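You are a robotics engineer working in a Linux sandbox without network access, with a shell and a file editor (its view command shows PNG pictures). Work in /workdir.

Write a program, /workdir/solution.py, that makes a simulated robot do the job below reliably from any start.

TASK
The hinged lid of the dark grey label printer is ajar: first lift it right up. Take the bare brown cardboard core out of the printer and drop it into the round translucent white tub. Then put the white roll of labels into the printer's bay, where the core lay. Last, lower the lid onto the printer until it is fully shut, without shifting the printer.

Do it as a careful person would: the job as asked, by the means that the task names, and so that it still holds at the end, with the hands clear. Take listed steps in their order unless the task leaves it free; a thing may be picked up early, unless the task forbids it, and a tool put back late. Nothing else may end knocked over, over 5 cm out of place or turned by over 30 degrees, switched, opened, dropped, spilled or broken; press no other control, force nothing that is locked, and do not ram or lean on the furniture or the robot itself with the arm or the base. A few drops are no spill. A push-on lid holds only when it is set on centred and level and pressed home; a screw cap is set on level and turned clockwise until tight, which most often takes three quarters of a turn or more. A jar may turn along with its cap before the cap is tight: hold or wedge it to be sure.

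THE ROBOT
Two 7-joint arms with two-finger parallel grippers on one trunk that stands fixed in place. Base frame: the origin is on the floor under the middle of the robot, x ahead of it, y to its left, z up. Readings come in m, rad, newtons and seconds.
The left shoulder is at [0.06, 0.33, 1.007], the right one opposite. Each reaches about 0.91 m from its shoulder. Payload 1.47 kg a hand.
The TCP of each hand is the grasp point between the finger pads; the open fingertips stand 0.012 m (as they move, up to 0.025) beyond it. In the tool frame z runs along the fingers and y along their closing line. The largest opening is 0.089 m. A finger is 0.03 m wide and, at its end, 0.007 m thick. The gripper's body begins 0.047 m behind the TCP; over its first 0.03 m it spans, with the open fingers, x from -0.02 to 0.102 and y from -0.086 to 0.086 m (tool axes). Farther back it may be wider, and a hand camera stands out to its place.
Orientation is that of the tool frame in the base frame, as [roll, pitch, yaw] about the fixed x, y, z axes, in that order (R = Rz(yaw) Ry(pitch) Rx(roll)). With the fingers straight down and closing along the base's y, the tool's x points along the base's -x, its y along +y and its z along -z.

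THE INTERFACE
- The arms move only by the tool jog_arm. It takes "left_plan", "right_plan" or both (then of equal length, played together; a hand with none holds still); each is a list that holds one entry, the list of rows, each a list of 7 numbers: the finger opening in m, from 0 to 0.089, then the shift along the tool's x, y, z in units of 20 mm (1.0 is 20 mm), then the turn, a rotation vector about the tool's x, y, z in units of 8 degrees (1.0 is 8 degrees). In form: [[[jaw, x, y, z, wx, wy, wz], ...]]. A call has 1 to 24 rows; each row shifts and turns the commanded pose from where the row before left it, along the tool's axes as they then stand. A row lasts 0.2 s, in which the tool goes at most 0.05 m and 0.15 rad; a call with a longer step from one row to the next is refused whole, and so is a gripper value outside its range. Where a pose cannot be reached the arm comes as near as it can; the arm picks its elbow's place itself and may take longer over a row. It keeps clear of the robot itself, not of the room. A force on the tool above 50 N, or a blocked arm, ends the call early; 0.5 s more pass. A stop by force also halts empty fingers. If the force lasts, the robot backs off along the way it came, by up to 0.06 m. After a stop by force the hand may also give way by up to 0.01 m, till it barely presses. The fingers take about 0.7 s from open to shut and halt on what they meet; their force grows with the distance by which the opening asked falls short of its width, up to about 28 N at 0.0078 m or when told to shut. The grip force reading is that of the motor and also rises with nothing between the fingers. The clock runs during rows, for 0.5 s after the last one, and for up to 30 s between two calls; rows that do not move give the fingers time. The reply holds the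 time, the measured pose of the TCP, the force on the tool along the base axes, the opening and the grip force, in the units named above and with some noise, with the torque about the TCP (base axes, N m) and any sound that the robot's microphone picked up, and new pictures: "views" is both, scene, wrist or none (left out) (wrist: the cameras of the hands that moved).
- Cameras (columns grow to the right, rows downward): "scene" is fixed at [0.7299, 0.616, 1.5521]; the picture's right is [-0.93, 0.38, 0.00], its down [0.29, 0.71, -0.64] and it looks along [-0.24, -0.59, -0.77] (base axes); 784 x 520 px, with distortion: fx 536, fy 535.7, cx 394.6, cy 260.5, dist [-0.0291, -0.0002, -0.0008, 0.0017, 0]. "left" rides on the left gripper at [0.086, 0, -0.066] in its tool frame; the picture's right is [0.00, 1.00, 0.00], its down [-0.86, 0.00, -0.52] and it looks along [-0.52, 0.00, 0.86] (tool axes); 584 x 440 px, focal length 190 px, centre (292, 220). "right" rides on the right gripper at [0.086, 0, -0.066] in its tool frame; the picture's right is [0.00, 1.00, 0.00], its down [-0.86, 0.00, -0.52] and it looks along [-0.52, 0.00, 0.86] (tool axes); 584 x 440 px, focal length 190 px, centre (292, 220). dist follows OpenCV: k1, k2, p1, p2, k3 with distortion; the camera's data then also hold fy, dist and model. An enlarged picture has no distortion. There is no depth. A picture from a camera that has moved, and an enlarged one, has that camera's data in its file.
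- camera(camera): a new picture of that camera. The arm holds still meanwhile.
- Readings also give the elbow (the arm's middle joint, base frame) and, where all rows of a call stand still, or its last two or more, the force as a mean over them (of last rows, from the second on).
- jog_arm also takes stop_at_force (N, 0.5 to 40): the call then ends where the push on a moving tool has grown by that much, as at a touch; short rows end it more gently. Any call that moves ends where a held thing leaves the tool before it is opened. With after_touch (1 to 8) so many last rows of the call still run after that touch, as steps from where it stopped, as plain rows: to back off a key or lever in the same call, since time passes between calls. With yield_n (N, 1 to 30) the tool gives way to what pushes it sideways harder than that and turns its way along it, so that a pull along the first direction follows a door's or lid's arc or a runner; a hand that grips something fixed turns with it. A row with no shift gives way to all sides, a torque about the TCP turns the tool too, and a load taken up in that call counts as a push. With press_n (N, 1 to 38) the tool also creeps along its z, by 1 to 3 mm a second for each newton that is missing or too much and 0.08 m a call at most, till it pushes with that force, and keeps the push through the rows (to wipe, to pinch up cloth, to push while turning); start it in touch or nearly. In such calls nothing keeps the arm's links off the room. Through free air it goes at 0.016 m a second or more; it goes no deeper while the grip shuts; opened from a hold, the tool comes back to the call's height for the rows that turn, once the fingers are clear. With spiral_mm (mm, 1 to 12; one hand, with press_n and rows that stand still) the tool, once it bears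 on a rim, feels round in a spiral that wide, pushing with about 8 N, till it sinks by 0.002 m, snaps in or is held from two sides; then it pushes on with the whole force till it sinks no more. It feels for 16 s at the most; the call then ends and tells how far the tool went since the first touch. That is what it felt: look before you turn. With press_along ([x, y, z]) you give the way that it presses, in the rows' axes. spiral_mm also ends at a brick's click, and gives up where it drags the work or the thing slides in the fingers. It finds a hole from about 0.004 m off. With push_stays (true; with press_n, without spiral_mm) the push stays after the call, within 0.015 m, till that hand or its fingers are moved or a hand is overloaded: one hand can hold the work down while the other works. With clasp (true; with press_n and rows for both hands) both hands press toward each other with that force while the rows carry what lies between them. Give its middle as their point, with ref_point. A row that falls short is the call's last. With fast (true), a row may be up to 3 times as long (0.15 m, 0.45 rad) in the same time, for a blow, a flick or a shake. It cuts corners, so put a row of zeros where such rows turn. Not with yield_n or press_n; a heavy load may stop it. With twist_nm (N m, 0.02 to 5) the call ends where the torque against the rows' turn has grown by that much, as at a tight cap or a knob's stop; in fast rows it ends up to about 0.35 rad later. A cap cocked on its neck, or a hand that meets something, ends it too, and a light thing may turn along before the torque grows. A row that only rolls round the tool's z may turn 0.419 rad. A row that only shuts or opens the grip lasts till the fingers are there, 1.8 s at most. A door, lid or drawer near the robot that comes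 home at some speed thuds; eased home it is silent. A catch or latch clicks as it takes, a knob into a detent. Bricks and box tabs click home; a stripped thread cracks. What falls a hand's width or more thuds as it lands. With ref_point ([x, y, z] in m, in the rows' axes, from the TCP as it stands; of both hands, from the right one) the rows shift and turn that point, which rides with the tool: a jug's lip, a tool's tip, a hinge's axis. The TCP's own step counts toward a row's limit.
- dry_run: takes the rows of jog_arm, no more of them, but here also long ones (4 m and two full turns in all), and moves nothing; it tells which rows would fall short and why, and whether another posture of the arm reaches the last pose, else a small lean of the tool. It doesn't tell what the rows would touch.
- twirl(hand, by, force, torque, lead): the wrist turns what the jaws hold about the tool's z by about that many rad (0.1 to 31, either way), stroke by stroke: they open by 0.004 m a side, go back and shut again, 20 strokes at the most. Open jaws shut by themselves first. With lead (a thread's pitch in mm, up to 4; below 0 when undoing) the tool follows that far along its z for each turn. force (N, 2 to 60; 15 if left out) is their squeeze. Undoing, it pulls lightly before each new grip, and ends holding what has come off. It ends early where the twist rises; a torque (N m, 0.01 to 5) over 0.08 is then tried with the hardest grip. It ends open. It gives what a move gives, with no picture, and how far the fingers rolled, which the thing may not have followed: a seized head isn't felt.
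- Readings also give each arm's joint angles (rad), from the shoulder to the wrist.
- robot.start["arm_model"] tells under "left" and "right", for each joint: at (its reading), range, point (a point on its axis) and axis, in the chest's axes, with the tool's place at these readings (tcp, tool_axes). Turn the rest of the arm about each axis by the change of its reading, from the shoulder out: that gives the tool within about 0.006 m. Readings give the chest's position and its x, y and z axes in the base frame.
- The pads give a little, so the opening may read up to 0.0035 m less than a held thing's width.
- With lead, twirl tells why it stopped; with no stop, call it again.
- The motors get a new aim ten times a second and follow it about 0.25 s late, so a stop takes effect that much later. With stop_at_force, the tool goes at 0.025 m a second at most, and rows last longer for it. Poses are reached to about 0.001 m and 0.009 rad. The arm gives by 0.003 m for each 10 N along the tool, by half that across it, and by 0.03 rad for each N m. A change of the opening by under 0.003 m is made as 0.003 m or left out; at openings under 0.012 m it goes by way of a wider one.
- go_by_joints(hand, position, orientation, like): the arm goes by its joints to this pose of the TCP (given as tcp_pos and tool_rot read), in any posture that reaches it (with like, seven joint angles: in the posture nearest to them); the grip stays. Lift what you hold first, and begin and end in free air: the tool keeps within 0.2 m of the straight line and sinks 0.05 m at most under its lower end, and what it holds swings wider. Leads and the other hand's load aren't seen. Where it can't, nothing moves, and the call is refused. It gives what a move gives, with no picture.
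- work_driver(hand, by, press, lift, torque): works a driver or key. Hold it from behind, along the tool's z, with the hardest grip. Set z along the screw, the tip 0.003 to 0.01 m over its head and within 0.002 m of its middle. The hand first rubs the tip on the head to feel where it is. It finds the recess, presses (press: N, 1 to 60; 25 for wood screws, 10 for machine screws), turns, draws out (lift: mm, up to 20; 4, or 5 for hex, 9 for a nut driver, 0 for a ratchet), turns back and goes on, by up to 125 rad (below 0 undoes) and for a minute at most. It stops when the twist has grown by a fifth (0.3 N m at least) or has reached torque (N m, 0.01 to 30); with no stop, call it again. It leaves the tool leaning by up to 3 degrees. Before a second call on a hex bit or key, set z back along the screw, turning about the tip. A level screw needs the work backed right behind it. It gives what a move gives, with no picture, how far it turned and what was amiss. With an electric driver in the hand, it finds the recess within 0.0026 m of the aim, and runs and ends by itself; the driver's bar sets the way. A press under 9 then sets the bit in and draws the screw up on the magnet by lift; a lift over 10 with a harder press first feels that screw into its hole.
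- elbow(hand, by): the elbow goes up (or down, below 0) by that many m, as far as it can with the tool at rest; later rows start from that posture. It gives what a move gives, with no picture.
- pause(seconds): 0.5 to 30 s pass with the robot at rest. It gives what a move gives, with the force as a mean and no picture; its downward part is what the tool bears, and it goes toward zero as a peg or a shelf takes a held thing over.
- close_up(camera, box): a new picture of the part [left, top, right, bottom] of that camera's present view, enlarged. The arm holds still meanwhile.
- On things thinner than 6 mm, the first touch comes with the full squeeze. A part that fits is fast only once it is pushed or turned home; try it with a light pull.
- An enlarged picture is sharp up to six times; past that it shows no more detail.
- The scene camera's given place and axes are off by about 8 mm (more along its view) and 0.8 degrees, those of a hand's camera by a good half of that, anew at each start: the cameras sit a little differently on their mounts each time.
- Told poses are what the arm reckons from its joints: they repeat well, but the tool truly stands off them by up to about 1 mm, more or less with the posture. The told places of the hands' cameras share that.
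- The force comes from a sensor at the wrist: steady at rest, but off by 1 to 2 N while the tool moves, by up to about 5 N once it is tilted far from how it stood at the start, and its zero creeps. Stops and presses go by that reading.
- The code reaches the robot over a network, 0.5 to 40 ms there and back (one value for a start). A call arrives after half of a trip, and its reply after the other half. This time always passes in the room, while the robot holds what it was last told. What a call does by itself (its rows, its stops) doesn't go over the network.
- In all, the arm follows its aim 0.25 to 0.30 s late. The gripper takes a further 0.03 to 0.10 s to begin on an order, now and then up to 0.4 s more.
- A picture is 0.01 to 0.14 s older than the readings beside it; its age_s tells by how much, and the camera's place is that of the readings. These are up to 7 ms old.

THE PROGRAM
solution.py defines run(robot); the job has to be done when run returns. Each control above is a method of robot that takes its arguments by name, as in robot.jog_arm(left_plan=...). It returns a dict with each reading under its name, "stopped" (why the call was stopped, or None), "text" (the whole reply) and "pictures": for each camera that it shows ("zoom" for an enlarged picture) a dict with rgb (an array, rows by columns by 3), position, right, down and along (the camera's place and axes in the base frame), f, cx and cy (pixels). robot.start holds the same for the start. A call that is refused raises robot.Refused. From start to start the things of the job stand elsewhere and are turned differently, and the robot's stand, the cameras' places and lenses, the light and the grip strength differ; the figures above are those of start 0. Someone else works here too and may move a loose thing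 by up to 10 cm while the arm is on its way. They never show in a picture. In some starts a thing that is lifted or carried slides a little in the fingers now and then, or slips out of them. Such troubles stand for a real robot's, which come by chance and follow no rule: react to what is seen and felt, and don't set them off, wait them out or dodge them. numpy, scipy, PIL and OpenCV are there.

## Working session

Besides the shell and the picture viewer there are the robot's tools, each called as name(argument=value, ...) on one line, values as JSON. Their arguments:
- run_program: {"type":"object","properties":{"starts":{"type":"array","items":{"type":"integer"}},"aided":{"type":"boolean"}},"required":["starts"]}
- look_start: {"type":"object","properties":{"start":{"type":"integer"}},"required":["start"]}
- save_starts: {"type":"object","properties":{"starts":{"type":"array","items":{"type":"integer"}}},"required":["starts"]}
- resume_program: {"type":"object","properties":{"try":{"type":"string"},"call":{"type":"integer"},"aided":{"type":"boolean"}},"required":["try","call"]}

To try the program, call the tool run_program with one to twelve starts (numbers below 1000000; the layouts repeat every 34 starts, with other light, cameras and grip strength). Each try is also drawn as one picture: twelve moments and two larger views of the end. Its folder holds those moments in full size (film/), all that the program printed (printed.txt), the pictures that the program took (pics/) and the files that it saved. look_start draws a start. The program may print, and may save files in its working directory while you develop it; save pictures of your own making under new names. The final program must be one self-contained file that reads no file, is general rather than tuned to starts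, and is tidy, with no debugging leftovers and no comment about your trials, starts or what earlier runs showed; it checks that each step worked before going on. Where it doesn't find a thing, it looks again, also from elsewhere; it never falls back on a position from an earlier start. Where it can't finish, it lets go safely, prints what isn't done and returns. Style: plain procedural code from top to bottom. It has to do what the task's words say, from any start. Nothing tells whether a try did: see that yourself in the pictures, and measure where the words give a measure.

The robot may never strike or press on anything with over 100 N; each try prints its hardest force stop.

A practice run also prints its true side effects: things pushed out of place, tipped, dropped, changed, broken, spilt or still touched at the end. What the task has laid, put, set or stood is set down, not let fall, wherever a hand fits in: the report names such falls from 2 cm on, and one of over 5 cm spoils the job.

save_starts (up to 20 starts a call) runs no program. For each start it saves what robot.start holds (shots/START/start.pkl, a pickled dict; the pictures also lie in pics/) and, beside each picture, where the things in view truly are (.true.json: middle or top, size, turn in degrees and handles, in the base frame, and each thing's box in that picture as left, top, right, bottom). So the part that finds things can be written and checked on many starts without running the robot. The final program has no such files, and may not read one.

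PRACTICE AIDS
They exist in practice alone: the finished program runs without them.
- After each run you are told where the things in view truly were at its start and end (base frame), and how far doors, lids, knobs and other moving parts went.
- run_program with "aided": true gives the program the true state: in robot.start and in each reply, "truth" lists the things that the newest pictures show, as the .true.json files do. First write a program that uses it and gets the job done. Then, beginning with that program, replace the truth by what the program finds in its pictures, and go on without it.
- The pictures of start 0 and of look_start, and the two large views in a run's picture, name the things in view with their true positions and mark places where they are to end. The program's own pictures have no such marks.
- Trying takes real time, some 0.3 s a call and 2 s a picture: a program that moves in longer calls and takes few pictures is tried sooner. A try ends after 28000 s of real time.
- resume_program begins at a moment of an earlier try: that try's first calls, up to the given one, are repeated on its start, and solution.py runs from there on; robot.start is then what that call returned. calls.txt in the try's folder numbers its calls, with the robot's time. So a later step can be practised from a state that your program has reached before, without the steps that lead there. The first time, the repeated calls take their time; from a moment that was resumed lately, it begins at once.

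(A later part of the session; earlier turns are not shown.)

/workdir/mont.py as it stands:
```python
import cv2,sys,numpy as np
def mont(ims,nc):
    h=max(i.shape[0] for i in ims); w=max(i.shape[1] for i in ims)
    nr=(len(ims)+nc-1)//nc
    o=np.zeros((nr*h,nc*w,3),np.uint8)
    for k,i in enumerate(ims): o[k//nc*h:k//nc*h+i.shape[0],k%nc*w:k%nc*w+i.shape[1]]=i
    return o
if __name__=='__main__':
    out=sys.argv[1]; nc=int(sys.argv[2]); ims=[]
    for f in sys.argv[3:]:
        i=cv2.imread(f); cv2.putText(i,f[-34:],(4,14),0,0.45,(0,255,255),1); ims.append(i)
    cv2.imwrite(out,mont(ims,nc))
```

View /workdir/v/m0.png

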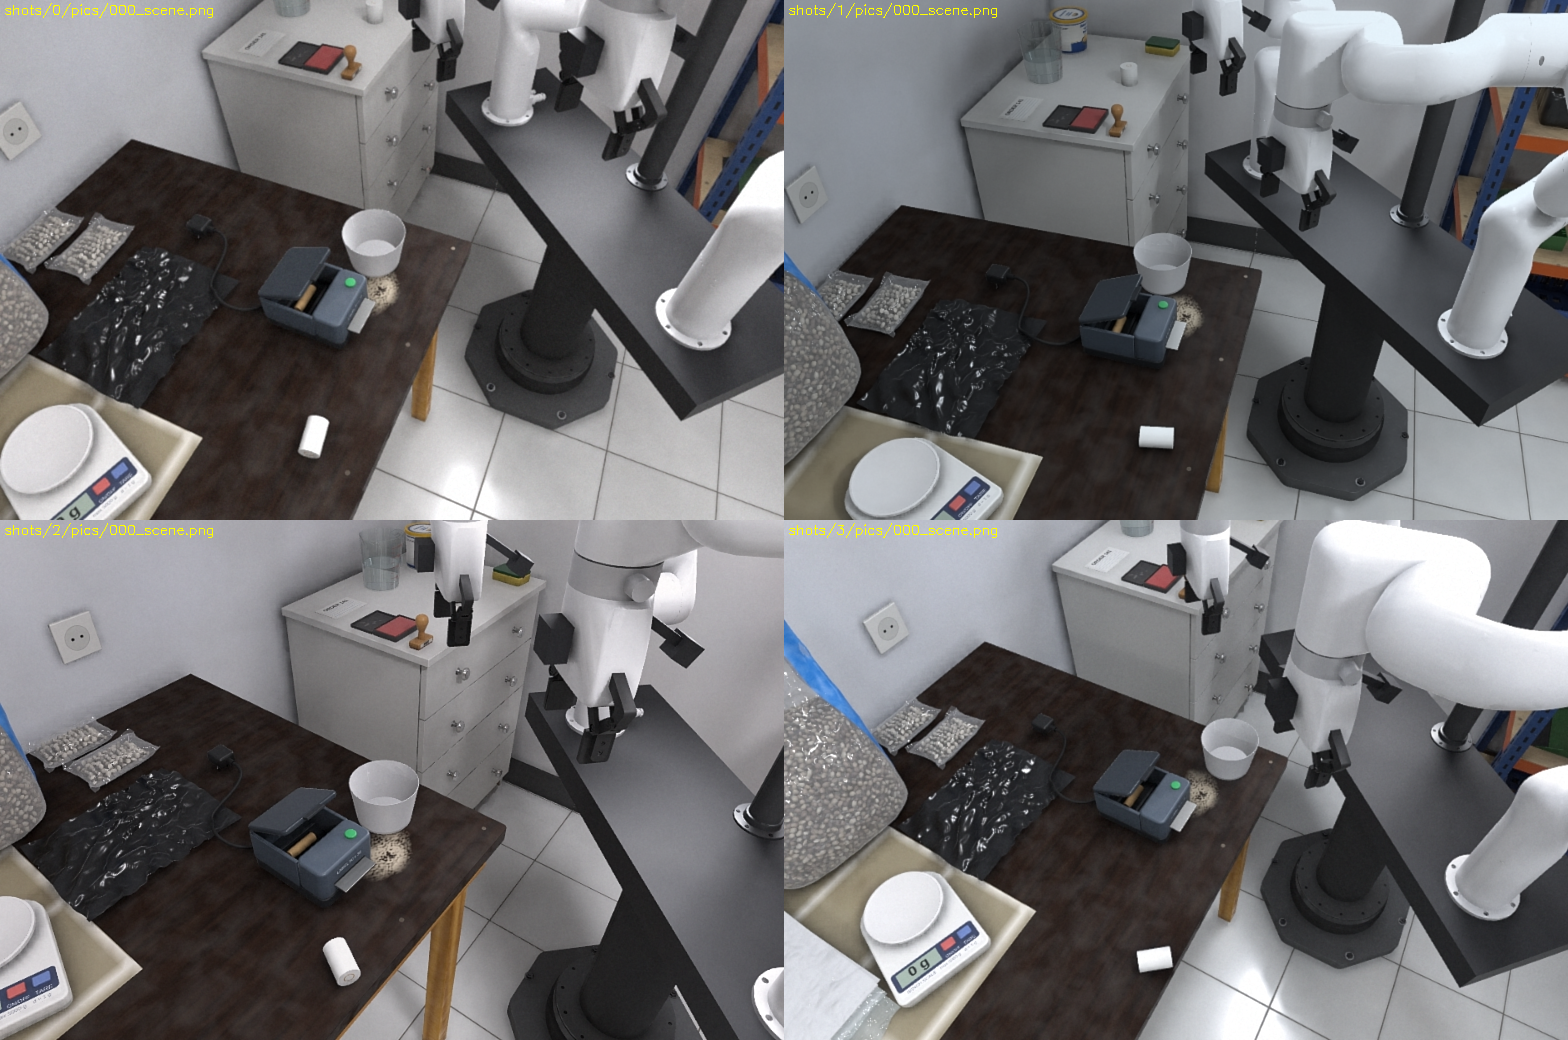

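View /workdir/v/m1.png

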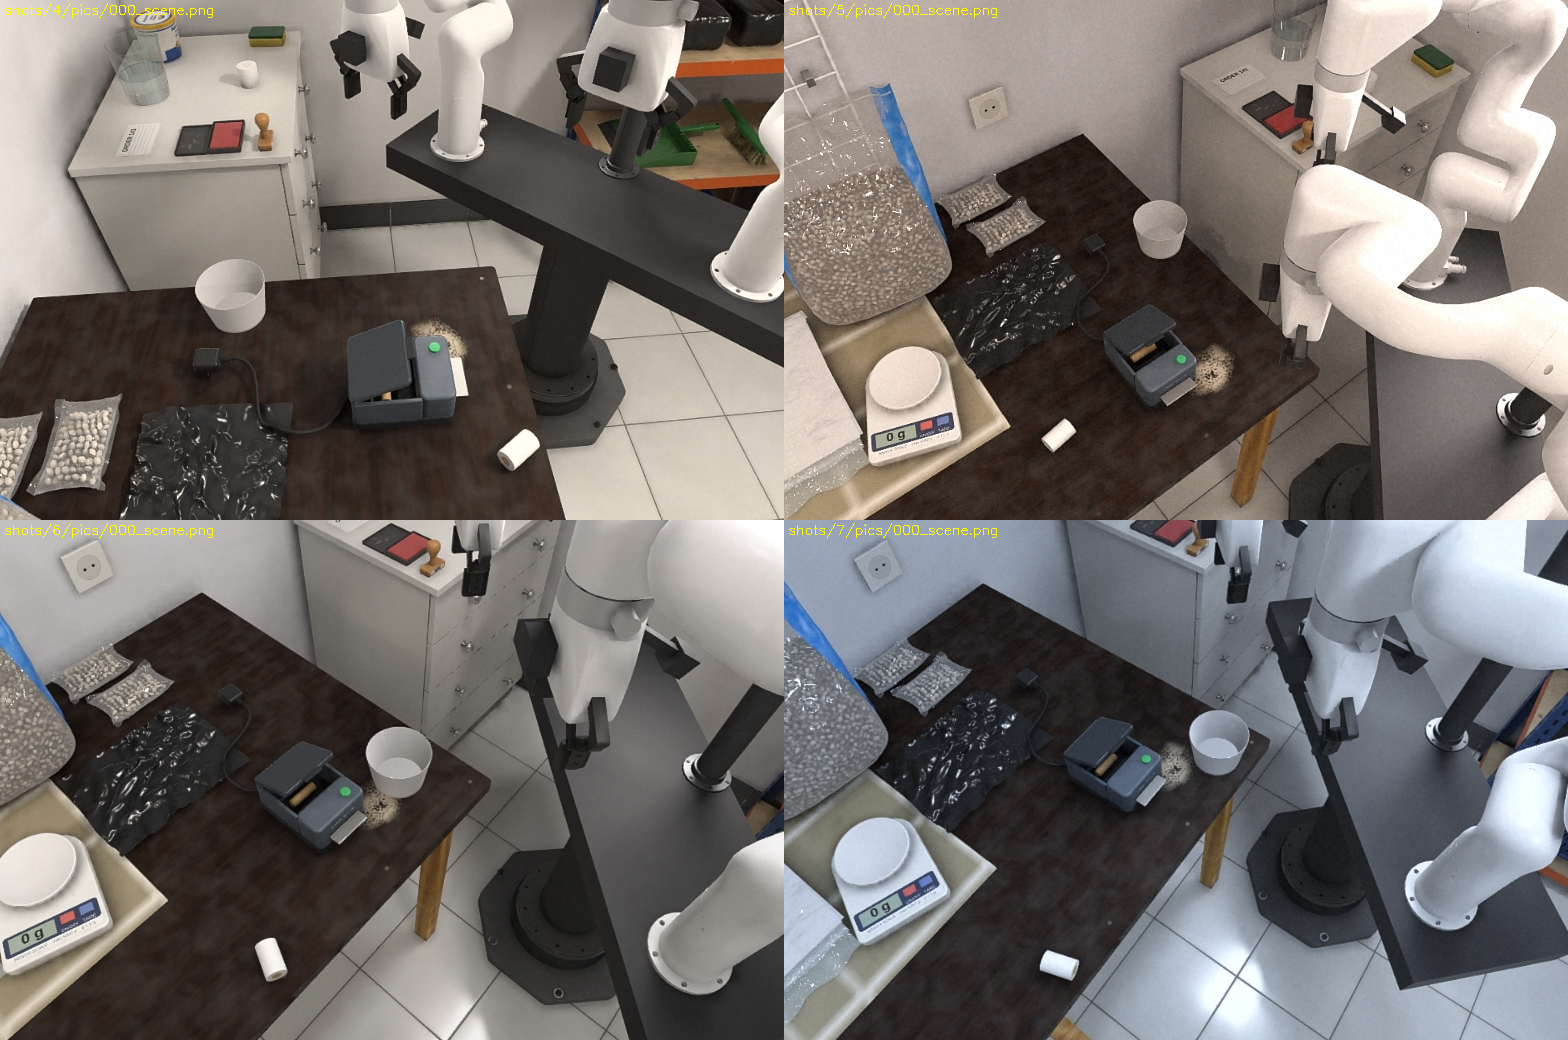

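```bash
ls /workdir /workdir/v
```

```text
/workdir:
mont.py
pics
shots
start0
summ.py
v

/workdir/v:
m0.png
m1.png
m2.png
m3.png
m4.png
```

```bash
cd /workdir; python3 - <<'E'
import cv2
from mont import mont
ims=[cv2.resize(cv2.imread(f'shots/{s}/pics/000_scene.png'),None,fx=.62,fy=.62,interpolation=cv2.INTER_AREA) for s in range(8,20)]
cv2.imwrite('v/a.png',mont(ims,3))
E
```

```text
(no output)
```

View /workdir/v/a.png

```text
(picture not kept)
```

```bash
cd /workdir; cat > lib0.py <<'E'
import pickle
import numpy as np, cv2
from scipy.spatial.transform import Rotation as Rot
UP=np.array([0,0,1.])
S={}
def unit(v): return np.asarray(v,float)/np.linalg.norm(v)
def pose(h):
    r=S['r']; return np.array(r[h+'_tcp_pos']), Rot.from_euler('xyz',r[h+'_tool_rot']).as_matrix()
def frame(z,y):
    z=unit(z); y=unit(y-z*(y@z)); return np.column_stack([np.cross(y,z),y,z])
def rows_for(h,way,jaw,step=0.04,turn=0.14):
    p,R=pose(h); rows=[]
    for q,Q in way:
        rv=Rot.from_matrix(R.T@Q).as_rotvec()
        n=max(1,int(np.ceil(max(np.linalg.norm(q-p)/step,np.linalg.norm(rv)/turn))))
        for i in range(n):
            rows.append([float(jaw),*(R.T@(q-p)/n/0.02).tolist(),*(rv/n/np.radians(8)).tolist()])
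            R=R@Rot.from_rotvec(rv/n).as_matrix()
        p=q
    return rows
def show(h,tag=''):
    r=S['r']; print(tag,'t',r['clock'],'p',r[h+'_tcp_pos'],'F',r[h+'_force'],'T',r[h+'_ft_torque'],'w',r[h+'_gripper_width'],'g',r[h+'_finger_force'],'q',r[h+'_joint angles'],'stop',r['stopped'],[l for l in r['text'].split('\n') if not l.startswith(('left_','right_','clock','chest'))])
def move(h,way,jaw,step=0.04,turn=0.14,still=0,tag='',**kw):
    rows=rows_for(h,way,jaw,step,turn)+[[float(jaw),0,0,0,0,0,0]]*still
    for i in range(0,len(rows),24):
        S['r']=S['robot'].jog_arm(**{h+'_plan':[rows[i:i+24]]},**kw)
        if S['r']['stopped']: break
    show(h,tag)
    if way:
        p,R=pose(h); print('    err',np.round((p-way[-1][0])*1000,1),np.round(np.degrees(Rot.from_matrix(R.T@way[-1][1]).as_rotvec()),2))
    return S['r']
def snap(cam,name,box=None):
    r=S['robot'].camera(camera=cam) if box is None else S['robot'].close_up(camera=cam,box=[int(b) for b in box])
    pic=r['pictures'][cam if box is None else 'zoom']
    pickle.dump({'pic':pic,'truth':r.get('truth'),'read':{k:v for k,v in S['r'].items() if k not in('pictures','truth')}},open(name+'.pkl','wb'))
    return pic,r
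def truth(r):
    t=r['truth']
    if isinstance(t,dict): t=t.get('things',t)
    return {x['name']:x for x in t}
def project(pic,P):
    d=np.asarray(P)-pic['position']; z=d@pic['along']
    return np.stack([pic['cx']+pic['f']*(d@pic['right'])/z,pic['cy']+pic['f']*(d@pic['down'])/z],-1)
def box_at(pic,P,r):
    c=project(pic,P); h=pic['f']*r/((np.asarray(P)-pic['position'])@pic['along'])
    H,W=pic['rgb'].shape[:2]
    return [max(0,c[0]-h*W/H),max(0,c[1]-h),min(W,c[0]+h*W/H),min(H,c[1]+h)]
E
cat lib0.py > solution.py; cat >> solution.py <<'E'
def run(robot):
    S['robot']=robot; S['r']=robot.start
    print(robot.start['truth'])
    T=truth(robot.start)
    sc=robot.start['pictures']['scene']
    piv=np.array(T['printer lid']['pivot']); u=unit(T['printer lid']['axis']); v=np.cross(UP,u)
    c=piv+v*0.08
    pic,r=snap('scene','z0',box_at(sc,c,0.09)); print(r['text']); print({k:v for k,v in pic.items() if k!='rgb'},pic['rgb'].shape, list(r.keys()))
    snap('scene','z1',box_at(sc,T['thin used label roll']['centre'],0.06))
    snap('scene','z2',box_at(sc,T['weighing tub']['centre'],0.09))
    R=frame(-UP,u)
    move('left',[(piv+v*0.12+UP*0.14,R)],0.089)
    pic,r=snap('left','w0'); print(r['text'])
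    pic,r=snap('left','w1',box_at(pic,c,0.1));print({k:v for k,v in pic.items() if k!='rgb'},pic['rgb'].shape)
    move('left',[],0.089,still=2)
    move('left',[],0.089,still=2)
    # show the gripper to the scene camera
    p=np.array([0.55,0.25,1.05])
    d=unit(p-sc['position'])
    z=unit(-UP-d*(-UP@d)); R=frame(z,np.cross(z,d))
    move('left',[(p,R)],0.089)
    for w in (0.089,0.06,0.04,0.025,0.0):
        move('left',[],w,still=4)
        snap('scene','g%d'%(w*1000),box_at(sc,p-z*0.04,0.085))
    R2=frame(z,d)
    if np.linalg.norm(Rot.from_matrix(frame(-UP,u).T@R2).as_rotvec())>2: R2=frame(z,-d)
    move('left',[(p,R2)],0.0)
    snap('scene','gs',box_at(sc,p-z*0.08,0.13))
    snap('left','w2')
E
```

```text
(no output)
```

run_program(starts=[0], aided=true)

```text
start 0: the program ran to its end; ended at 20 s after 22 calls; force stops 0; side effects: none; picture: runs/002_start0/film.png
truly, at the start (base frame, m): printer lid middle [0.687, 0.048, 0.848], turned to 24.6 degrees (shut 0.0, open 105.0); bare label core middle [0.682, 0.054, 0.777], turned -135.0 degrees; weighing tub middle [0.53, -0.006, 0.788], turned -50.0 degrees; thin used label roll middle [0.738, 0.291, 0.766], turned -123.0 degrees; printer's roll bay top [0.682, 0.054, 0.77], turned -135.0 degrees; print key middle [0.606, 0.087, 0.826], slid to -0.0 (shut 0.0, open 0.002); label printer middle [0.657, 0.078, 0.787], turned -135.0 degrees
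truly, at the end (base frame, m): printer lid middle [0.687, 0.048, 0.848], turned to 24.6 degrees (shut 0.0, open 105.0); bare label core middle [0.682, 0.054, 0.777], turned -135.0 degrees; weighing tub middle [0.53, -0.006, 0.788], turned -50.0 degrees; thin used label roll middle [0.738, 0.291, 0.766], turned -123.0 degrees; printer's roll bay top [0.682, 0.054, 0.77], turned -135.0 degrees; print key middle [0.606, 0.087, 0.826], slid to -0.0 (shut 0.0, open 0.002); label printer middle [0.657, 0.078, 0.787], turned -135.0 degrees
truly, parts that move: printer lid turns from 0 (shut) to 105 (open) degrees: 24.6 at the start, 24.6 to 24.6 on the way, 24.6 at the end; print key slides from 0 (shut) to 2 (open) mm: -0 at the start, -0 to -0 on the way, -0 at the end; tare key slides from 0 (shut) to 2 (open) mm: -0 at the start, -0 to -0 on the way, -0 at the end
-1.7, 1.285, -1.009, 1.609, -3.056] stop None ["left joints allow a turn about the tool's z of: [0.0, -6.283]"]
    err [ 0.7 -0.9  0.4] [0.09 0.17 0.22]
taken
{'position': array([0.572 , 0.1619, 1.0303]), 'right': array([0.7065, 0.7077, 0.001 ]), 'down': array([ 0.6039, -0.6035,  0.5207]), 'along': array([ 0.3692, -0.3673, -0.8537]), 'f': 529.6, 'cx': 290.6, 'cy': 224.2, 'age_s': 0.028} (440, 584, 3)
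 t 4.2 p [0.634, 0.1027, 0.9642] F [-0.1, 0.1, -0.1] T [0.0, -0.01, 0.01] w 0.0888 g 0.0 q [2.749, -1.019, -1.7, 1.285, -1.009, 1.609, -3.058] stop None ["left joints allow a turn about the tool's z of: [0.0, -6.283]"]
 t 5.2 p [0.634, 0.1026, 0.9642] F [0.0, 0.1, -0.1] T [0.0, 0.0, 0.01] w 0.0888 g 0.0 q [2.749, -1.019, -1.7, 1.285, -1.009, 1.609, -3.058] stop None ["left joints allow a turn about the tool's z of: [0.0, -6.283]"]
 t 8.8 p [0.5504, 0.2502, 1.0513] F [-0.4, -0.1, -0.6] T [0.09, -0.08, -0.05] w 0.0888 g 0.0 q [2.309, -0.237, -1.653, 1.943, -1.098, 1.545, -1.1] stop None ["left joints allow a turn about the tool's z of: [1.92, -4.189]"]
    err [0.4 0.2 1.3] [-0.12  0.19 -0.26]
 t 10.2 p [0.5505, 0.2501, 1.0511] F [-0.3, 0.2, -0.4] T [0.04, -0.05, -0.05] w 0.0888 g 0.0 q [2.311, -0.239, -1.655, 1.943, -1.098, 1.546, -1.101] stop None ["left joints allow a turn about the tool's z of: [1.92, -4.189]"]
 t 12.0 p [0.5505, 0.2501, 1.0511] F [-0.2, 0.2, -0.5] T [0.03, -0.05, -0.04] w 0.06 g 0.1 q [2.311, -0.239, -1.655, 1.943, -1.098, 1.546, -1.101] stop None ["left joints allow a turn about the tool's z of: [1.92, -4.189]"]
 t 13.6 p [0.5505, 0.2501, 1.0511] F [-0.4, 0.2, -0.4] T [0.04, -0.06, -0.05] w 0.0399 g 0.0 q [2.311, -0.239, -1.655, 1.943, -1.098, 1.546, -1.101] stop None ["left joints allow a turn about the tool's z of: [1.92, -4.189]"]
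 t 15.3 p [0.5505, 0.2501, 1.0511] F [-0.3, 0.1, -0.5] T [0.05, -0.06, -0.04] w 0.0249 g 0.1 q [2.311, -0.239, -1.655, 1.943, -1.098, 1.546, -1.101] stop None ["left joints allow a turn about the tool's z of: [1.92, -4.189]"]
 t 16.9 p [0.5505, 0.2501, 1.0511] F [-0.4, 0.1, -0.5] T [0.05, -0.06, -0.05] w 0.0 g 22.6 q [2.311, -0.239, -1.655, 1.943, -1.098, 1.546, -1.101] stop None ["left joints allow a turn about the tool's z of: [1.92, -4.189]"]
 t 20.0 p [0.5496, 0.2498, 1.0499] F [-0.3, 0.0, -0.5] T [0.07, -0.06, -0.04] w 0.0 g 22.8 q [2.313, -0.41, -1.555, 1.927, -1.215, 1.695, -2.609] stop None ["left joints allow a turn about the tool's z of: [0.349, -5.76]"]
    err [-0.4 -0.2 -0.1] [-0.12 -0.31  0.1 ]
```

```bash
cd /workdir; ls -R runs/002_start0; cut -c1-400 runs/002_start0/printed.txt | head -12; cat runs/002_start0/calls.txt | cut -c1-200
```

```text
runs/002_start0:
calls.txt
film
film.png
g0.pkl
g25.pkl
g40.pkl
g60.pkl
g89.pkl
gs.pkl
pics
printed.txt
solution.py
w0.pkl
w1.pkl
w2.pkl
z0.pkl
z1.pkl
z2.pkl

runs/002_start0/film:
00_0s.png
01_0s.png
02_5s.png
03_5s.png
04_5s.png
05_12s.png
06_12s.png
07_20s.png
08_20s.png
09_20s.png
10_20s.png
11_20s.png

runs/002_start0/pics:
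000_left.json
000_left.png
000_right.json
000_right.png
000_scene.json
000_scene.png
001_zoom.json
001_zoom.png
002_zoom.json
002_zoom.png
003_zoom.json
003_zoom.png
005_left.json
005_left.png
006_zoom.json
006_zoom.png
012_zoom.json
012_zoom.png
015_zoom.json
015_zoom.png
017_zoom.json
017_zoom.png
019_zoom.json
019_zoom.png
021_zoom.json
021_zoom.png
024_zoom.json
024_zoom.png
025_left.json
025_left.png
[{'name': 'printer lid', 'centre': [0.687, 0.048, 0.848], 'handles': [[0.654, 0.082, 0.872]], 'moves': 'turns', 'axis': [0.71, 0.71, 0.0], 'pivot': [0.718, 0.018, 0.824], 'now': 24.6, 'shut_open': [0.0, 105.0]}, {'name': 'bare label core', 'centre': [0.682, 0.054, 0.777], 'size': [0.052, 0.015, 0.015], 'yaw': -135.0, 'tilt': 0, 'foot_top_z': [0.77, 0.785]}, {'name': 'weighing tub', 'centre': [0.53
4.81 times; it has an f, cx and cy of its own
{'position': array([0.7299, 0.616 , 1.5521]), 'right': array([-0.9258,  0.378 ,  0.    ]), 'down': array([ 0.2918,  0.7147, -0.6356]), 'along': array([-0.2403, -0.5884, -0.772 ]), 'f': 2579.7, 'cx': 801.3, 'cy': 100.0, 'age_s': 0.053} (521, 784, 3) ['stopped', 'text', '4.81 times; it has an f, cx and cy of its own', 'truth', 'pictures']
 t 3.1 p [0.6338, 0.102, 0.9644] F [-0.1, 0.2, -0.2] T [-0.02, -0.01, 0.0] w 0.0888 g 0.2 q [2.751, -1.019, -1.7, 1.285, -1.009, 1.609, -3.056] stop None ["left joints allow a turn about the tool's z of: [0.0, -6.283]"]
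    err [ 0.7 -0.9  0.4] [0.09 0.17 0.22]
taken
{'position': array([0.572 , 0.1619, 1.0303]), 'right': array([0.7065, 0.7077, 0.001 ]), 'down': array([ 0.6039, -0.6035,  0.5207]), 'along': array([ 0.3692, -0.3673, -0.8537]), 'f': 529.6, 'cx': 290.6, 'cy': 224.2, 'age_s': 0.028} (440, 584, 3)
 t 4.2 p [0.634, 0.1027, 0.9642] F [-0.1, 0.1, -0.1] T [0.0, -0.01, 0.01] w 0.0888 g 0.0 q [2.749, -1.019, -1.7, 1.285, -1.009, 1.609, -3.058] stop None ["left joints allow a turn about the tool's z of: [0.0, -6.283]"]
 t 5.2 p [0.634, 0.1026, 0.9642] F [0.0, 0.1, -0.1] T [0.0, 0.0, 0.01] w 0.0888 g 0.0 q [2.749, -1.019, -1.7, 1.285, -1.009, 1.609, -3.058] stop None ["left joints allow a turn about the tool's z of: [0.0, -6.283]"]
 t 8.8 p [0.5504, 0.2502, 1.0513] F [-0.4, -0.1, -0.6] T [0.09, -0.08, -0.05] w 0.0888 g 0.0 q [2.309, -0.237, -1.653, 1.943, -1.098, 1.545, -1.1] stop None ["left joints allow a turn about the tool's z of: [1.92, -4.189]"]
    err [0.4 0.2 1.3] [-0.12  0.19 -0.26]
 t 10.2 p [0.5505, 0.2501, 1.0511] F [-0.3, 0.2, -0.4] T [0.04, -0.05, -0.05] w 0.0888 g 0.0 q [2.311, -0.239, -1.655, 1.943, -1.098, 1.546, -1.101] stop None ["left joints allow a turn about the tool's z of: [1.92, -4.189]"]
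1 0.1 s close_up
2 0.1 s close_up
3 0.2 s close_up
4 3.1 s jog_arm
5 3.2 s camera
6 3.2 s close_up
7 4.2 s jog_arm
8 5.2 s jog_arm
9 8.8 s jog_arm
10 10.2 s jog_arm
11 10.2 s close_up
12 12.0 s jog_arm
13 12.0 s close_up
14 13.6 s jog_arm
15 13.7 s close_up
16 15.3 s jog_arm
17 15.3 s close_up
18 16.9 s jog_arm
19 16.9 s close_up
20 20.0 s jog_arm
21 20.0 s close_up
22 20.0 s camera
```

```bash
cd /workdir/runs/002_start0/pics; python3 /workdir/mont.py /workdir/v/a.png 2 001_zoom.png 002_zoom.png 005_left.png 006_zoom.png;  python3 /workdir/mont.py /workdir/v/b.png 2 012_zoom.png 017_zoom.png 021_zoom.png 024_zoom.png
```

```text
(no output)
```

View /workdir/v/a.png

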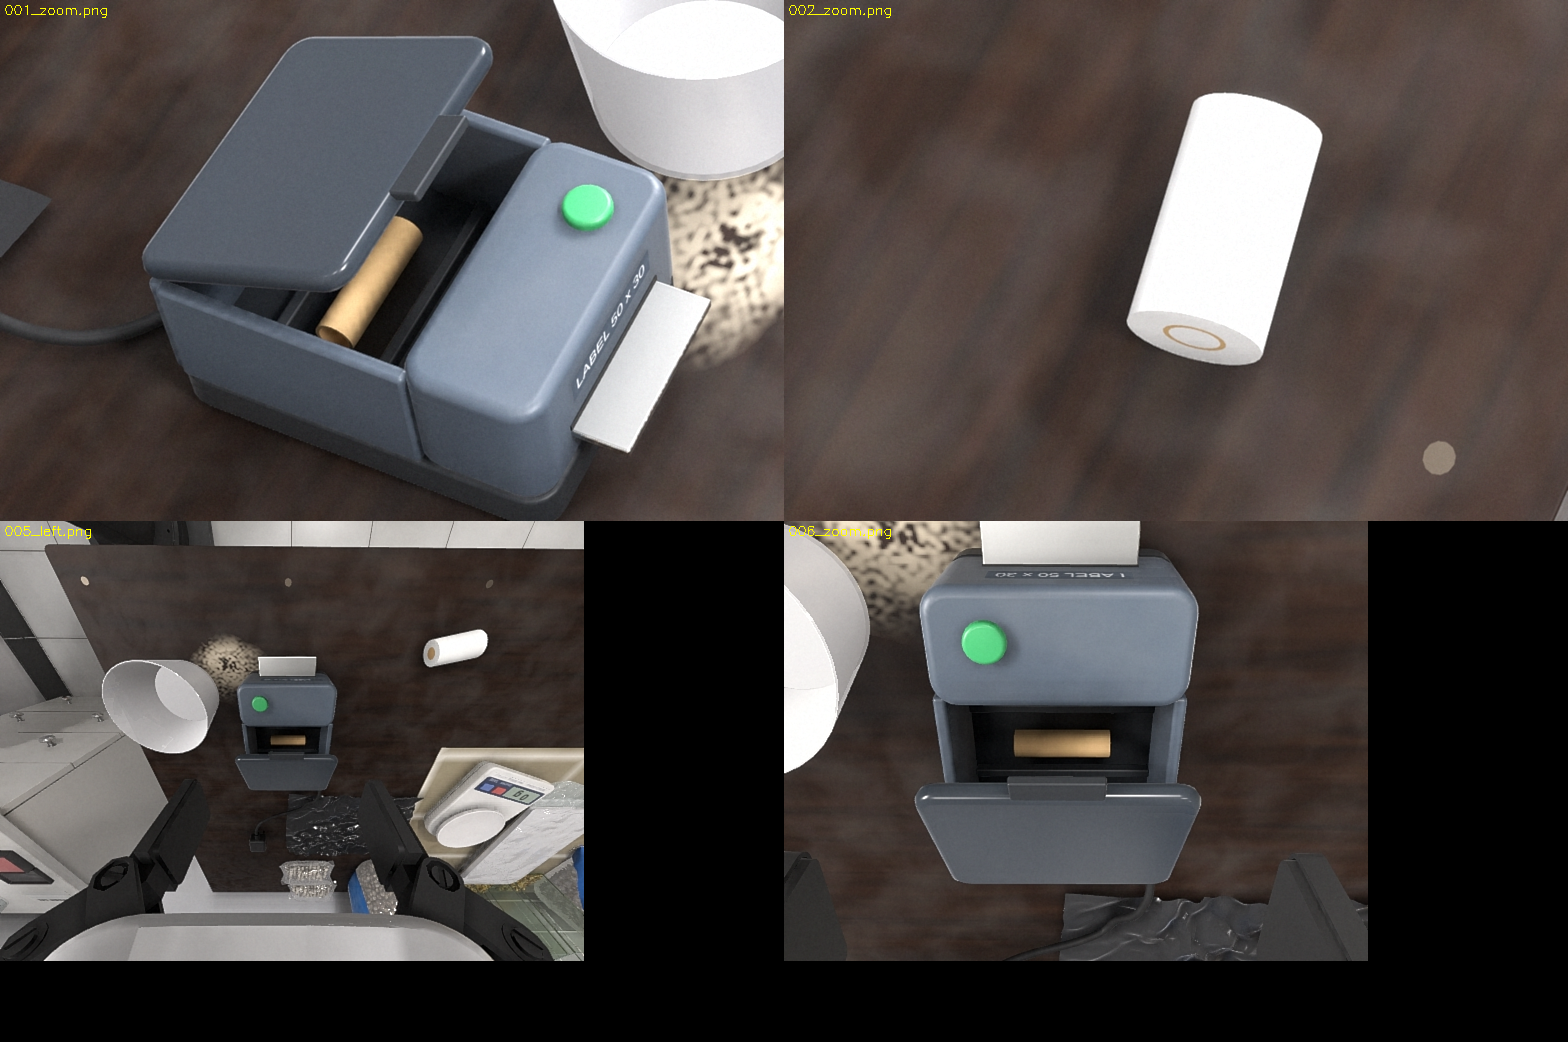

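View /workdir/v/b.png

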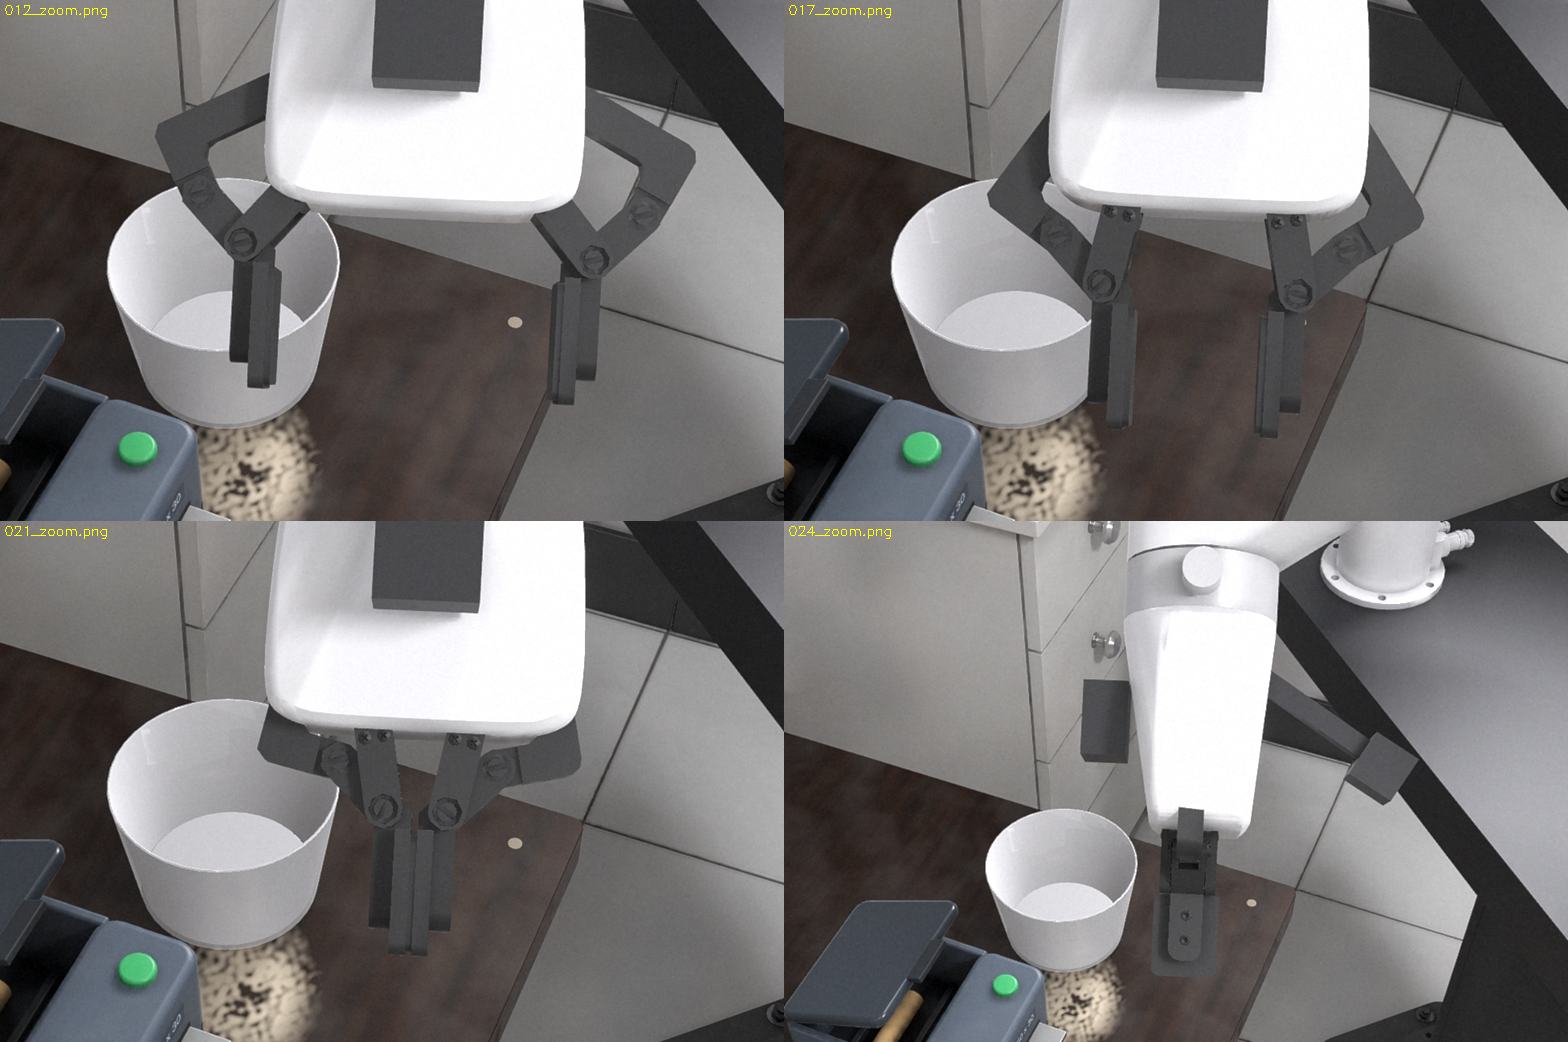

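```bash
cd /workdir; cat >> lib0.py <<'E'
from scipy.optimize import least_squares
def fk(model,q):
    R=np.eye(3); t=np.zeros(3); pts=[]
    for a,p,d in zip(model['axis'],model['point'],np.asarray(q)-model['at']):
        p=np.array(p); pts.append(R@p+t)
        Q=Rot.from_rotvec(unit(a)*d).as_matrix()
        t=t+R@(p-Q@p); R=R@Q
    return R@np.array(model['tcp'])+t, R@np.array(model['tool_axes']).T, np.array(pts)
def ik(model,p,R,chest=np.array([0,0,1.007])):
    p=p-chest; d=p-model['point'][0]
    s=np.sign(model['axis'][0][2])
    head=np.arctan2(d[1],d[0])
    q0=np.array([s*head,0.6,0,1.3,0,1.2,0.])
    _,R0,_=fk(model,q0); x=R0.T@R[:,0]; q0[6]=s*np.arctan2(x[1],x[0])
    def res(q):
        a,A,_=fk(model,q); return np.r_[a-p,0.3*Rot.from_matrix(A.T@R).as_rotvec(),0.01*q[2]]
    o=least_squares(res,q0); q=o.x; q[6]=(q[6]+np.pi)%(2*np.pi)-np.pi
    return q,np.linalg.norm(o.fun[:6])
def goj(h,p,R,tag=''):
    q,e=ik(S['model'][h],p,R); print('ik',q.round(2),round(e,4))
    S['r']=S['robot'].go_by_joints(hand=h,position=p.tolist(),orientation=Rot.from_matrix(R).as_euler('xyz').tolist(),like=np.clip(q,-3.05,3.05).tolist()); show(h,tag)
E
python3 - <<'E'
from lib0 import *
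np.set_printoptions(precision=4,suppress=True,linewidth=150)
d=pickle.load(open('shots/0/start.pkl','rb')); M=d['arm_model']
print(fk(M['left'],[2.749, -1.019, -1.7, 1.285, -1.009, 1.609, -3.058])[:2])
for h in M: print(fk(M[h],np.zeros(7)))
u=unit([1,1,0]); v=np.cross(UP,u)
for b in [(0.611,-0.017),(0.646,0.019),(0.682,0.054),(0.646,-0.052),(0.682,-0.017),(0.717,0.019)]:
  for h in M:
    for a in (0,8):
        z=-UP*np.cos(np.radians(a))-v*np.sin(np.radians(a))
        q,e=ik(M[h],np.array([*b,0.777])-z*0.02,frame(z,u)); print(b,h,a,q.round(2),round(e,4), np.linalg.norm(fk(M[h],q)[2][5]-M[h]['point'][0]).round(3))
E
python3 -c "
import cv2
i=cv2.imread('/workdir/runs/002_start0/pics/006_zoom.png'); cv2.imwrite('/workdir/v/a.png',cv2.resize((255*(i/255.)**.7).astype('uint8')[:400,100:460],None,fx=2.5,fy=2.5,interpolation=cv2.INTER_CUBIC))"
```

```text
(array([ 0.6339,  0.1029, -0.0427]), array([[-0.7079,  0.7063,  0.0043],
       [ 0.7063,  0.7079, -0.002 ],
       [-0.0045,  0.0016, -1.    ]]))
(array([-0.0411,  0.33  ,  0.8823]), array([[-1.    ,  0.0001, -0.0001],
       [-0.0001, -1.    , -0.0001],
       [-0.0001, -0.0001,  1.    ]]), array([[ 0.06  ,  0.33  ,  0.    ],
       [ 0.06  ,  0.33  ,  0.    ],
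       [ 0.06  ,  0.33  ,  0.293 ],
       [ 0.1125,  0.33  ,  0.293 ],
       [ 0.035 ,  0.3301,  0.6355],
       [ 0.035 ,  0.3301,  0.6355],
       [-0.041 ,  0.33  ,  0.7325]]))
(array([-0.0408, -0.33  ,  0.8822]), array([[-1.    ,  0.    , -0.0001],
       [-0.    , -1.    , -0.    ],
       [-0.0001, -0.    ,  1.    ]]), array([[ 0.06  , -0.33  ,  0.    ],
       [ 0.06  , -0.33  ,  0.    ],
       [ 0.06  , -0.33  ,  0.293 ],
       [ 0.1125, -0.33  ,  0.2929],
       [ 0.035 , -0.33  ,  0.6354],
       [ 0.035 , -0.33  ,  0.6354],
       [-0.0409, -0.33  ,  0.7324]]))
(0.611, -0.017) left 0 [0.56 0.81 0.   1.36 0.   0.98 2.92] 0.0 0.576
(0.611, -0.017) left 8 [ 0.55  0.71 -0.    1.58  0.05  0.72  2.88] 0.0 0.54
(0.611, -0.017) right 0 [ 0.52  0.74  0.    1.47 -0.    0.93 -1.84] 0.0 0.559
(0.611, -0.017) right 8 [ 0.56  0.72  0.    1.52 -0.18  0.88 -1.68] 0.0 0.55
(0.646, 0.019) left 0 [0.49 0.86 0.   1.27 0.   1.01 2.84] 0.0 0.589
(0.646, 0.019) left 8 [0.48 0.75 0.   1.5  0.06 0.76 2.79] 0.0 0.553
(0.646, 0.019) right 0 [ 0.54  0.94 -0.    1.12 -0.    1.08 -1.82] 0.0 0.607
(0.646, 0.019) right 8 [ 0.58  0.91 -0.    1.19 -0.16  1.02 -1.69] 0.0 0.599
(0.682, 0.054) left 0 [0.42 0.93 0.   1.14 0.   1.07 2.77] 0.0 0.606
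(0.682, 0.054) left 8 [0.4  0.81 0.   1.39 0.07 0.81 2.71] 0.0 0.571
(0.682, 0.054) right 0 [ 0.55  1.34 -0.    0.4   0.    1.39 -1.8 ] 0.0056 0.649
(0.682, 0.054) right 8 [ 0.6   1.3  -0.    0.48 -0.14  1.34 -1.73] 0.0 0.648
(0.646, -0.052) left 0 [0.58 1.04 0.   0.95 0.   1.16 2.93] 0.0 0.625
(0.646, -0.052) left 8 [ 0.57  0.88 -0.    1.27  0.04  0.86  2.9 ] 0.0 0.588
(0.646, -0.052) right 0 [ 0.44  0.8  -0.    1.37 -0.    0.97 -1.91] 0.0 0.574
(0.646, -0.052) right 8 [ 0.49  0.76  0.    1.45 -0.17  0.9  -1.77] 0.0 0.562
(0.682, -0.017) left 0 [ 0.51  1.13 -0.    0.78  0.    1.23  2.87] 0.0 0.637
(0.682, -0.017) left 8 [0.5  0.94 0.   1.17 0.05 0.9  2.83] 0.0 0.602
(0.682, -0.017) right 0 [ 0.47  1.02  0.    0.98 -0.    1.14 -1.89] 0.0 0.621
(0.682, -0.017) right 8 [ 0.51  0.97  0.    1.09 -0.15  1.05 -1.77] 0.0 0.611
(0.717, 0.019) left 0 [ 0.44  1.34 -0.    0.4   0.    1.4   2.8 ] 0.0024 0.649
(0.717, 0.019) left 8 [0.43 1.01 0.   1.03 0.06 0.97 2.75] 0.0 0.617
(0.717, 0.019) right 0 [ 0.49  1.34 -0.    0.4   0.    1.37 -1.87] 0.0156 0.649
(0.717, 0.019) right 8 [ 0.54  1.35 -0.02  0.4  -0.12  1.34 -1.8 ] 0.0078 0.649
```

```bash
cd /workdir; cat lib0.py > solution.py; cat >> solution.py <<'E'
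def tip(w): return 0.055*np.cos(np.arcsin((w/2-0.009)/0.055))-0.030
def st():
    T=truth(S['r']); print('      ',{n:(t.get('now'),t.get('centre')) for n,t in T.items() if n in('printer lid','label printer','bare label core','thin used label roll')})
def run(robot):
    S['robot']=robot; S['r']=robot.start; S['model']=robot.start['arm_model']
    T=truth(robot.start)
    sc=robot.start['pictures']['scene']
    piv=np.array(T['printer lid']['pivot']); u=unit(T['printer lid']['axis']); v=np.cross(UP,u)
    def lean(a): a=np.radians(a); return frame(-UP*np.cos(a)-v*np.sin(a),u)
    def arc(r,th): th=np.radians(th); return piv+r*(v*np.cos(th)+UP*np.sin(th))
    h='left'
    goj(h,piv+v*0.12+UP*0.14,lean(0))
    pic,r=snap('left','w0')
    R=lean(40); corner=R@np.array([-0.015,0,0.025])
    p0=arc(0.100,19)-corner
    move(h,[(p0-R[:,2]*0.06,R)],0.0)
    move(h,[(p0,R)],0.0,step=0.01,still=2,views='scene'); st()
    snap('scene','a0',box_at(sc,piv+v*0.07+UP*0.03,0.1))
    for th,r in [(23,.097),(27,.095),(35,.093),(45,.09),(60,.088),(75,.088),(90,.088),(97,.088),(101,.088)]:
        move(h,[(arc(r,th)-corner,R)],0.0,step=0.005,views='scene',tag=str(th)); st()
    move(h,[(arc(.088,109)-corner,R)],0.0,step=0.001,views='scene',stop_at_force=2.0,tag='end'); st()
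    snap('scene','a1',box_at(sc,piv+v*0.05+UP*0.04,0.1))
    move(h,[(arc(.12,80)-corner,R),(piv+v*0.10+UP*0.14,lean(0))],0.0,views='scene'); st()
    move(h,[],0.089,still=3)
    pic,r=snap('left','w1')
    snap('left','w2',box_at(pic,piv+v*0.07,0.1))
    snap('scene','a2',box_at(sc,piv+v*0.06+UP*0.01,0.1))
E
```

```text
(no output)
```

run_program(starts=[0], aided=true)

```text
start 0: the program ran to its end; ended at 29 s after 21 calls; force stops 0; side effects: none; picture: runs/003_start0/film.png
truly, at the start (base frame, m): printer lid middle [0.687, 0.048, 0.848], turned to 24.6 degrees (shut 0.0, open 105.0); bare label core middle [0.682, 0.054, 0.777], turned -135.0 degrees; weighing tub middle [0.53, -0.006, 0.788], turned -50.0 degrees; thin used label roll middle [0.738, 0.291, 0.766], turned -123.0 degrees; printer's roll bay top [0.682, 0.054, 0.77], turned -135.0 degrees; print key middle [0.606, 0.087, 0.826], slid to -0.0 (shut 0.0, open 0.002); label printer middle [0.657, 0.078, 0.787], turned -135.0 degrees
truly, at the end (base frame, m): printer lid middle [0.73, 0.006, 0.871], turned to 105.0 degrees (shut 0.0, open 105.0); bare label core middle [0.682, 0.054, 0.778], turned -135.0 degrees; weighing tub middle [0.53, -0.006, 0.788], turned -50.0 degrees; thin used label roll middle [0.738, 0.291, 0.766], turned -123.0 degrees; printer's roll bay top [0.682, 0.054, 0.77], turned -135.0 degrees; print key middle [0.606, 0.087, 0.826], slid to -0.0 (shut 0.0, open 0.002); label printer middle [0.657, 0.078, 0.787], turned -135.0 degrees; label printer cord middle [0.797, -0.049, 0.764]; label printer plug middle [0.826, -0.19, 0.771], turned -135.0 degrees; black wrapping sheet middle [0.959, -0.033, 0.755], its own corners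 [[0.981, 0.146, 0.761], [0.782, -0.045, 0.757], [0.944, -0.207, 0.753], [1.134, -0.019, 0.76]], 86% lying open; tare key middle [1.011, 0.241, 0.777], slid to -0.0 (shut 0.0, open 0.002)
truly, parts that move: printer lid turns from 0 (shut) to 105 (open) degrees: 24.6 at the start, 24.6 to 105 on the way, 105 at the end; print key slides from 0 (shut) to 2 (open) mm: -0 at the start, -0 to -0 on the way, -0 at the end; tare key slides from 0 (shut) to 2 (open) mm: -0 at the start, -0 to -0 on the way, -0 at the end; on/off key slides from 0 (shut) to 2 (open) mm: -0 at the start, -0 to -0 on the way, -0 at the end
: (None, [0.738, 0.291, 0.766]), 'label printer': (None, [0.657, 0.078, 0.787])}
97 t 21.5 p [0.7057, 0.0302, 0.9211] F [-0.6, 0.0, 0.4] T [0.03, -0.06, 0.04] w 0.0 g 22.7 q [0.347, 0.531, 0.093, 1.71, 0.688, 0.304, 2.173] stop None ["left joints allow a turn about the tool's z of: [6.283, -1.047]"]
    err [-0.4  0.3  0.2] [0.01 0.28 0.25]
       {'printer lid': (96.7, [0.725, 0.011, 0.873]), 'bare label core': (None, [0.682, 0.054, 0.777]), 'thin used label roll': (None, [0.738, 0.291, 0.766]), 'label printer': (None, [0.657, 0.078, 0.787])}
101 t 22.6 p [0.711, 0.0251, 0.9203] F [-0.8, 0.2, 0.4] T [0.02, -0.07, 0.05] w 0.0 g 22.1 q [0.368, 0.553, 0.072, 1.677, 0.661, 0.316, 2.199] stop None ["left joints allow a turn about the tool's z of: [6.283, -1.047]"]
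    err [ 0.6 -0.5  0.4] [ 0.11 -0.18 -0.32]
       {'printer lid': (101.3, [0.728, 0.008, 0.872]), 'bare label core': (None, [0.682, 0.054, 0.777]), 'thin used label roll': (None, [0.738, 0.291, 0.766]), 'label printer': (None, [0.657, 0.078, 0.787])}
end t 24.9 p [0.714, 0.0208, 0.9179] F [-0.9, 0.2, 0.3] T [0.02, -0.07, 0.04] w 0.0 g 21.5 q [0.377, 0.571, 0.066, 1.656, 0.656, 0.318, 2.208] stop stopped in row 9 (left hand): the force on the tool changed by as much as was asked; the commanded pose now lies on the row's line, as far along as the tool got ["left joints allow a turn about the tool's z of: [6.283, -1.047]", "stopped in row 9 (left hand): the force on the tool changed by as much as was asked; the commanded pose now lies on the row's line, as far along as the tool got"]
    err [-4.8  3.6  1.2] [ 0.19 -0.12 -0.23]
       {'printer lid': (105.0, [0.73, 0.006, 0.871]), 'bare label core': (None, [0.682, 0.054, 0.778]), 'thin used label roll': (None, [0.738, 0.291, 0.766]), 'label printer': (None, [0.657, 0.078, 0.787])}
 t 27.1 p [0.6477, 0.09, 0.964] F [0.1, 0.0, -0.1] T [0.0, 0.01, 0.0] w 0.0 g 22.9 q [0.522, 0.607, -0.202, 1.216, 0.117, 1.332, 2.684] stop None ["left joints allow a turn about the tool's z of: [6.109, -0.349]"]
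    err [0.4 1.3 0. ] [-0.03 -0.17  0.22]
       {'printer lid': (105.0, [0.73, 0.006, 0.871]), 'bare label core': (None, [0.682, 0.054, 0.778]), 'thin used label roll': (None, [0.738, 0.291, 0.766]), 'label printer': (None, [0.657, 0.078, 0.787])}
 t 28.9 p [0.6474, 0.0895, 0.9635] F [0.0, -0.1, -0.2] T [0.01, 0.0, 0.0] w 0.0888 g 0.2 q [0.522, 0.607, -0.202, 1.216, 0.119, 1.332, 2.686] stop None ["left joints allow a turn about the tool's z of: [6.109, -0.349]"]
```

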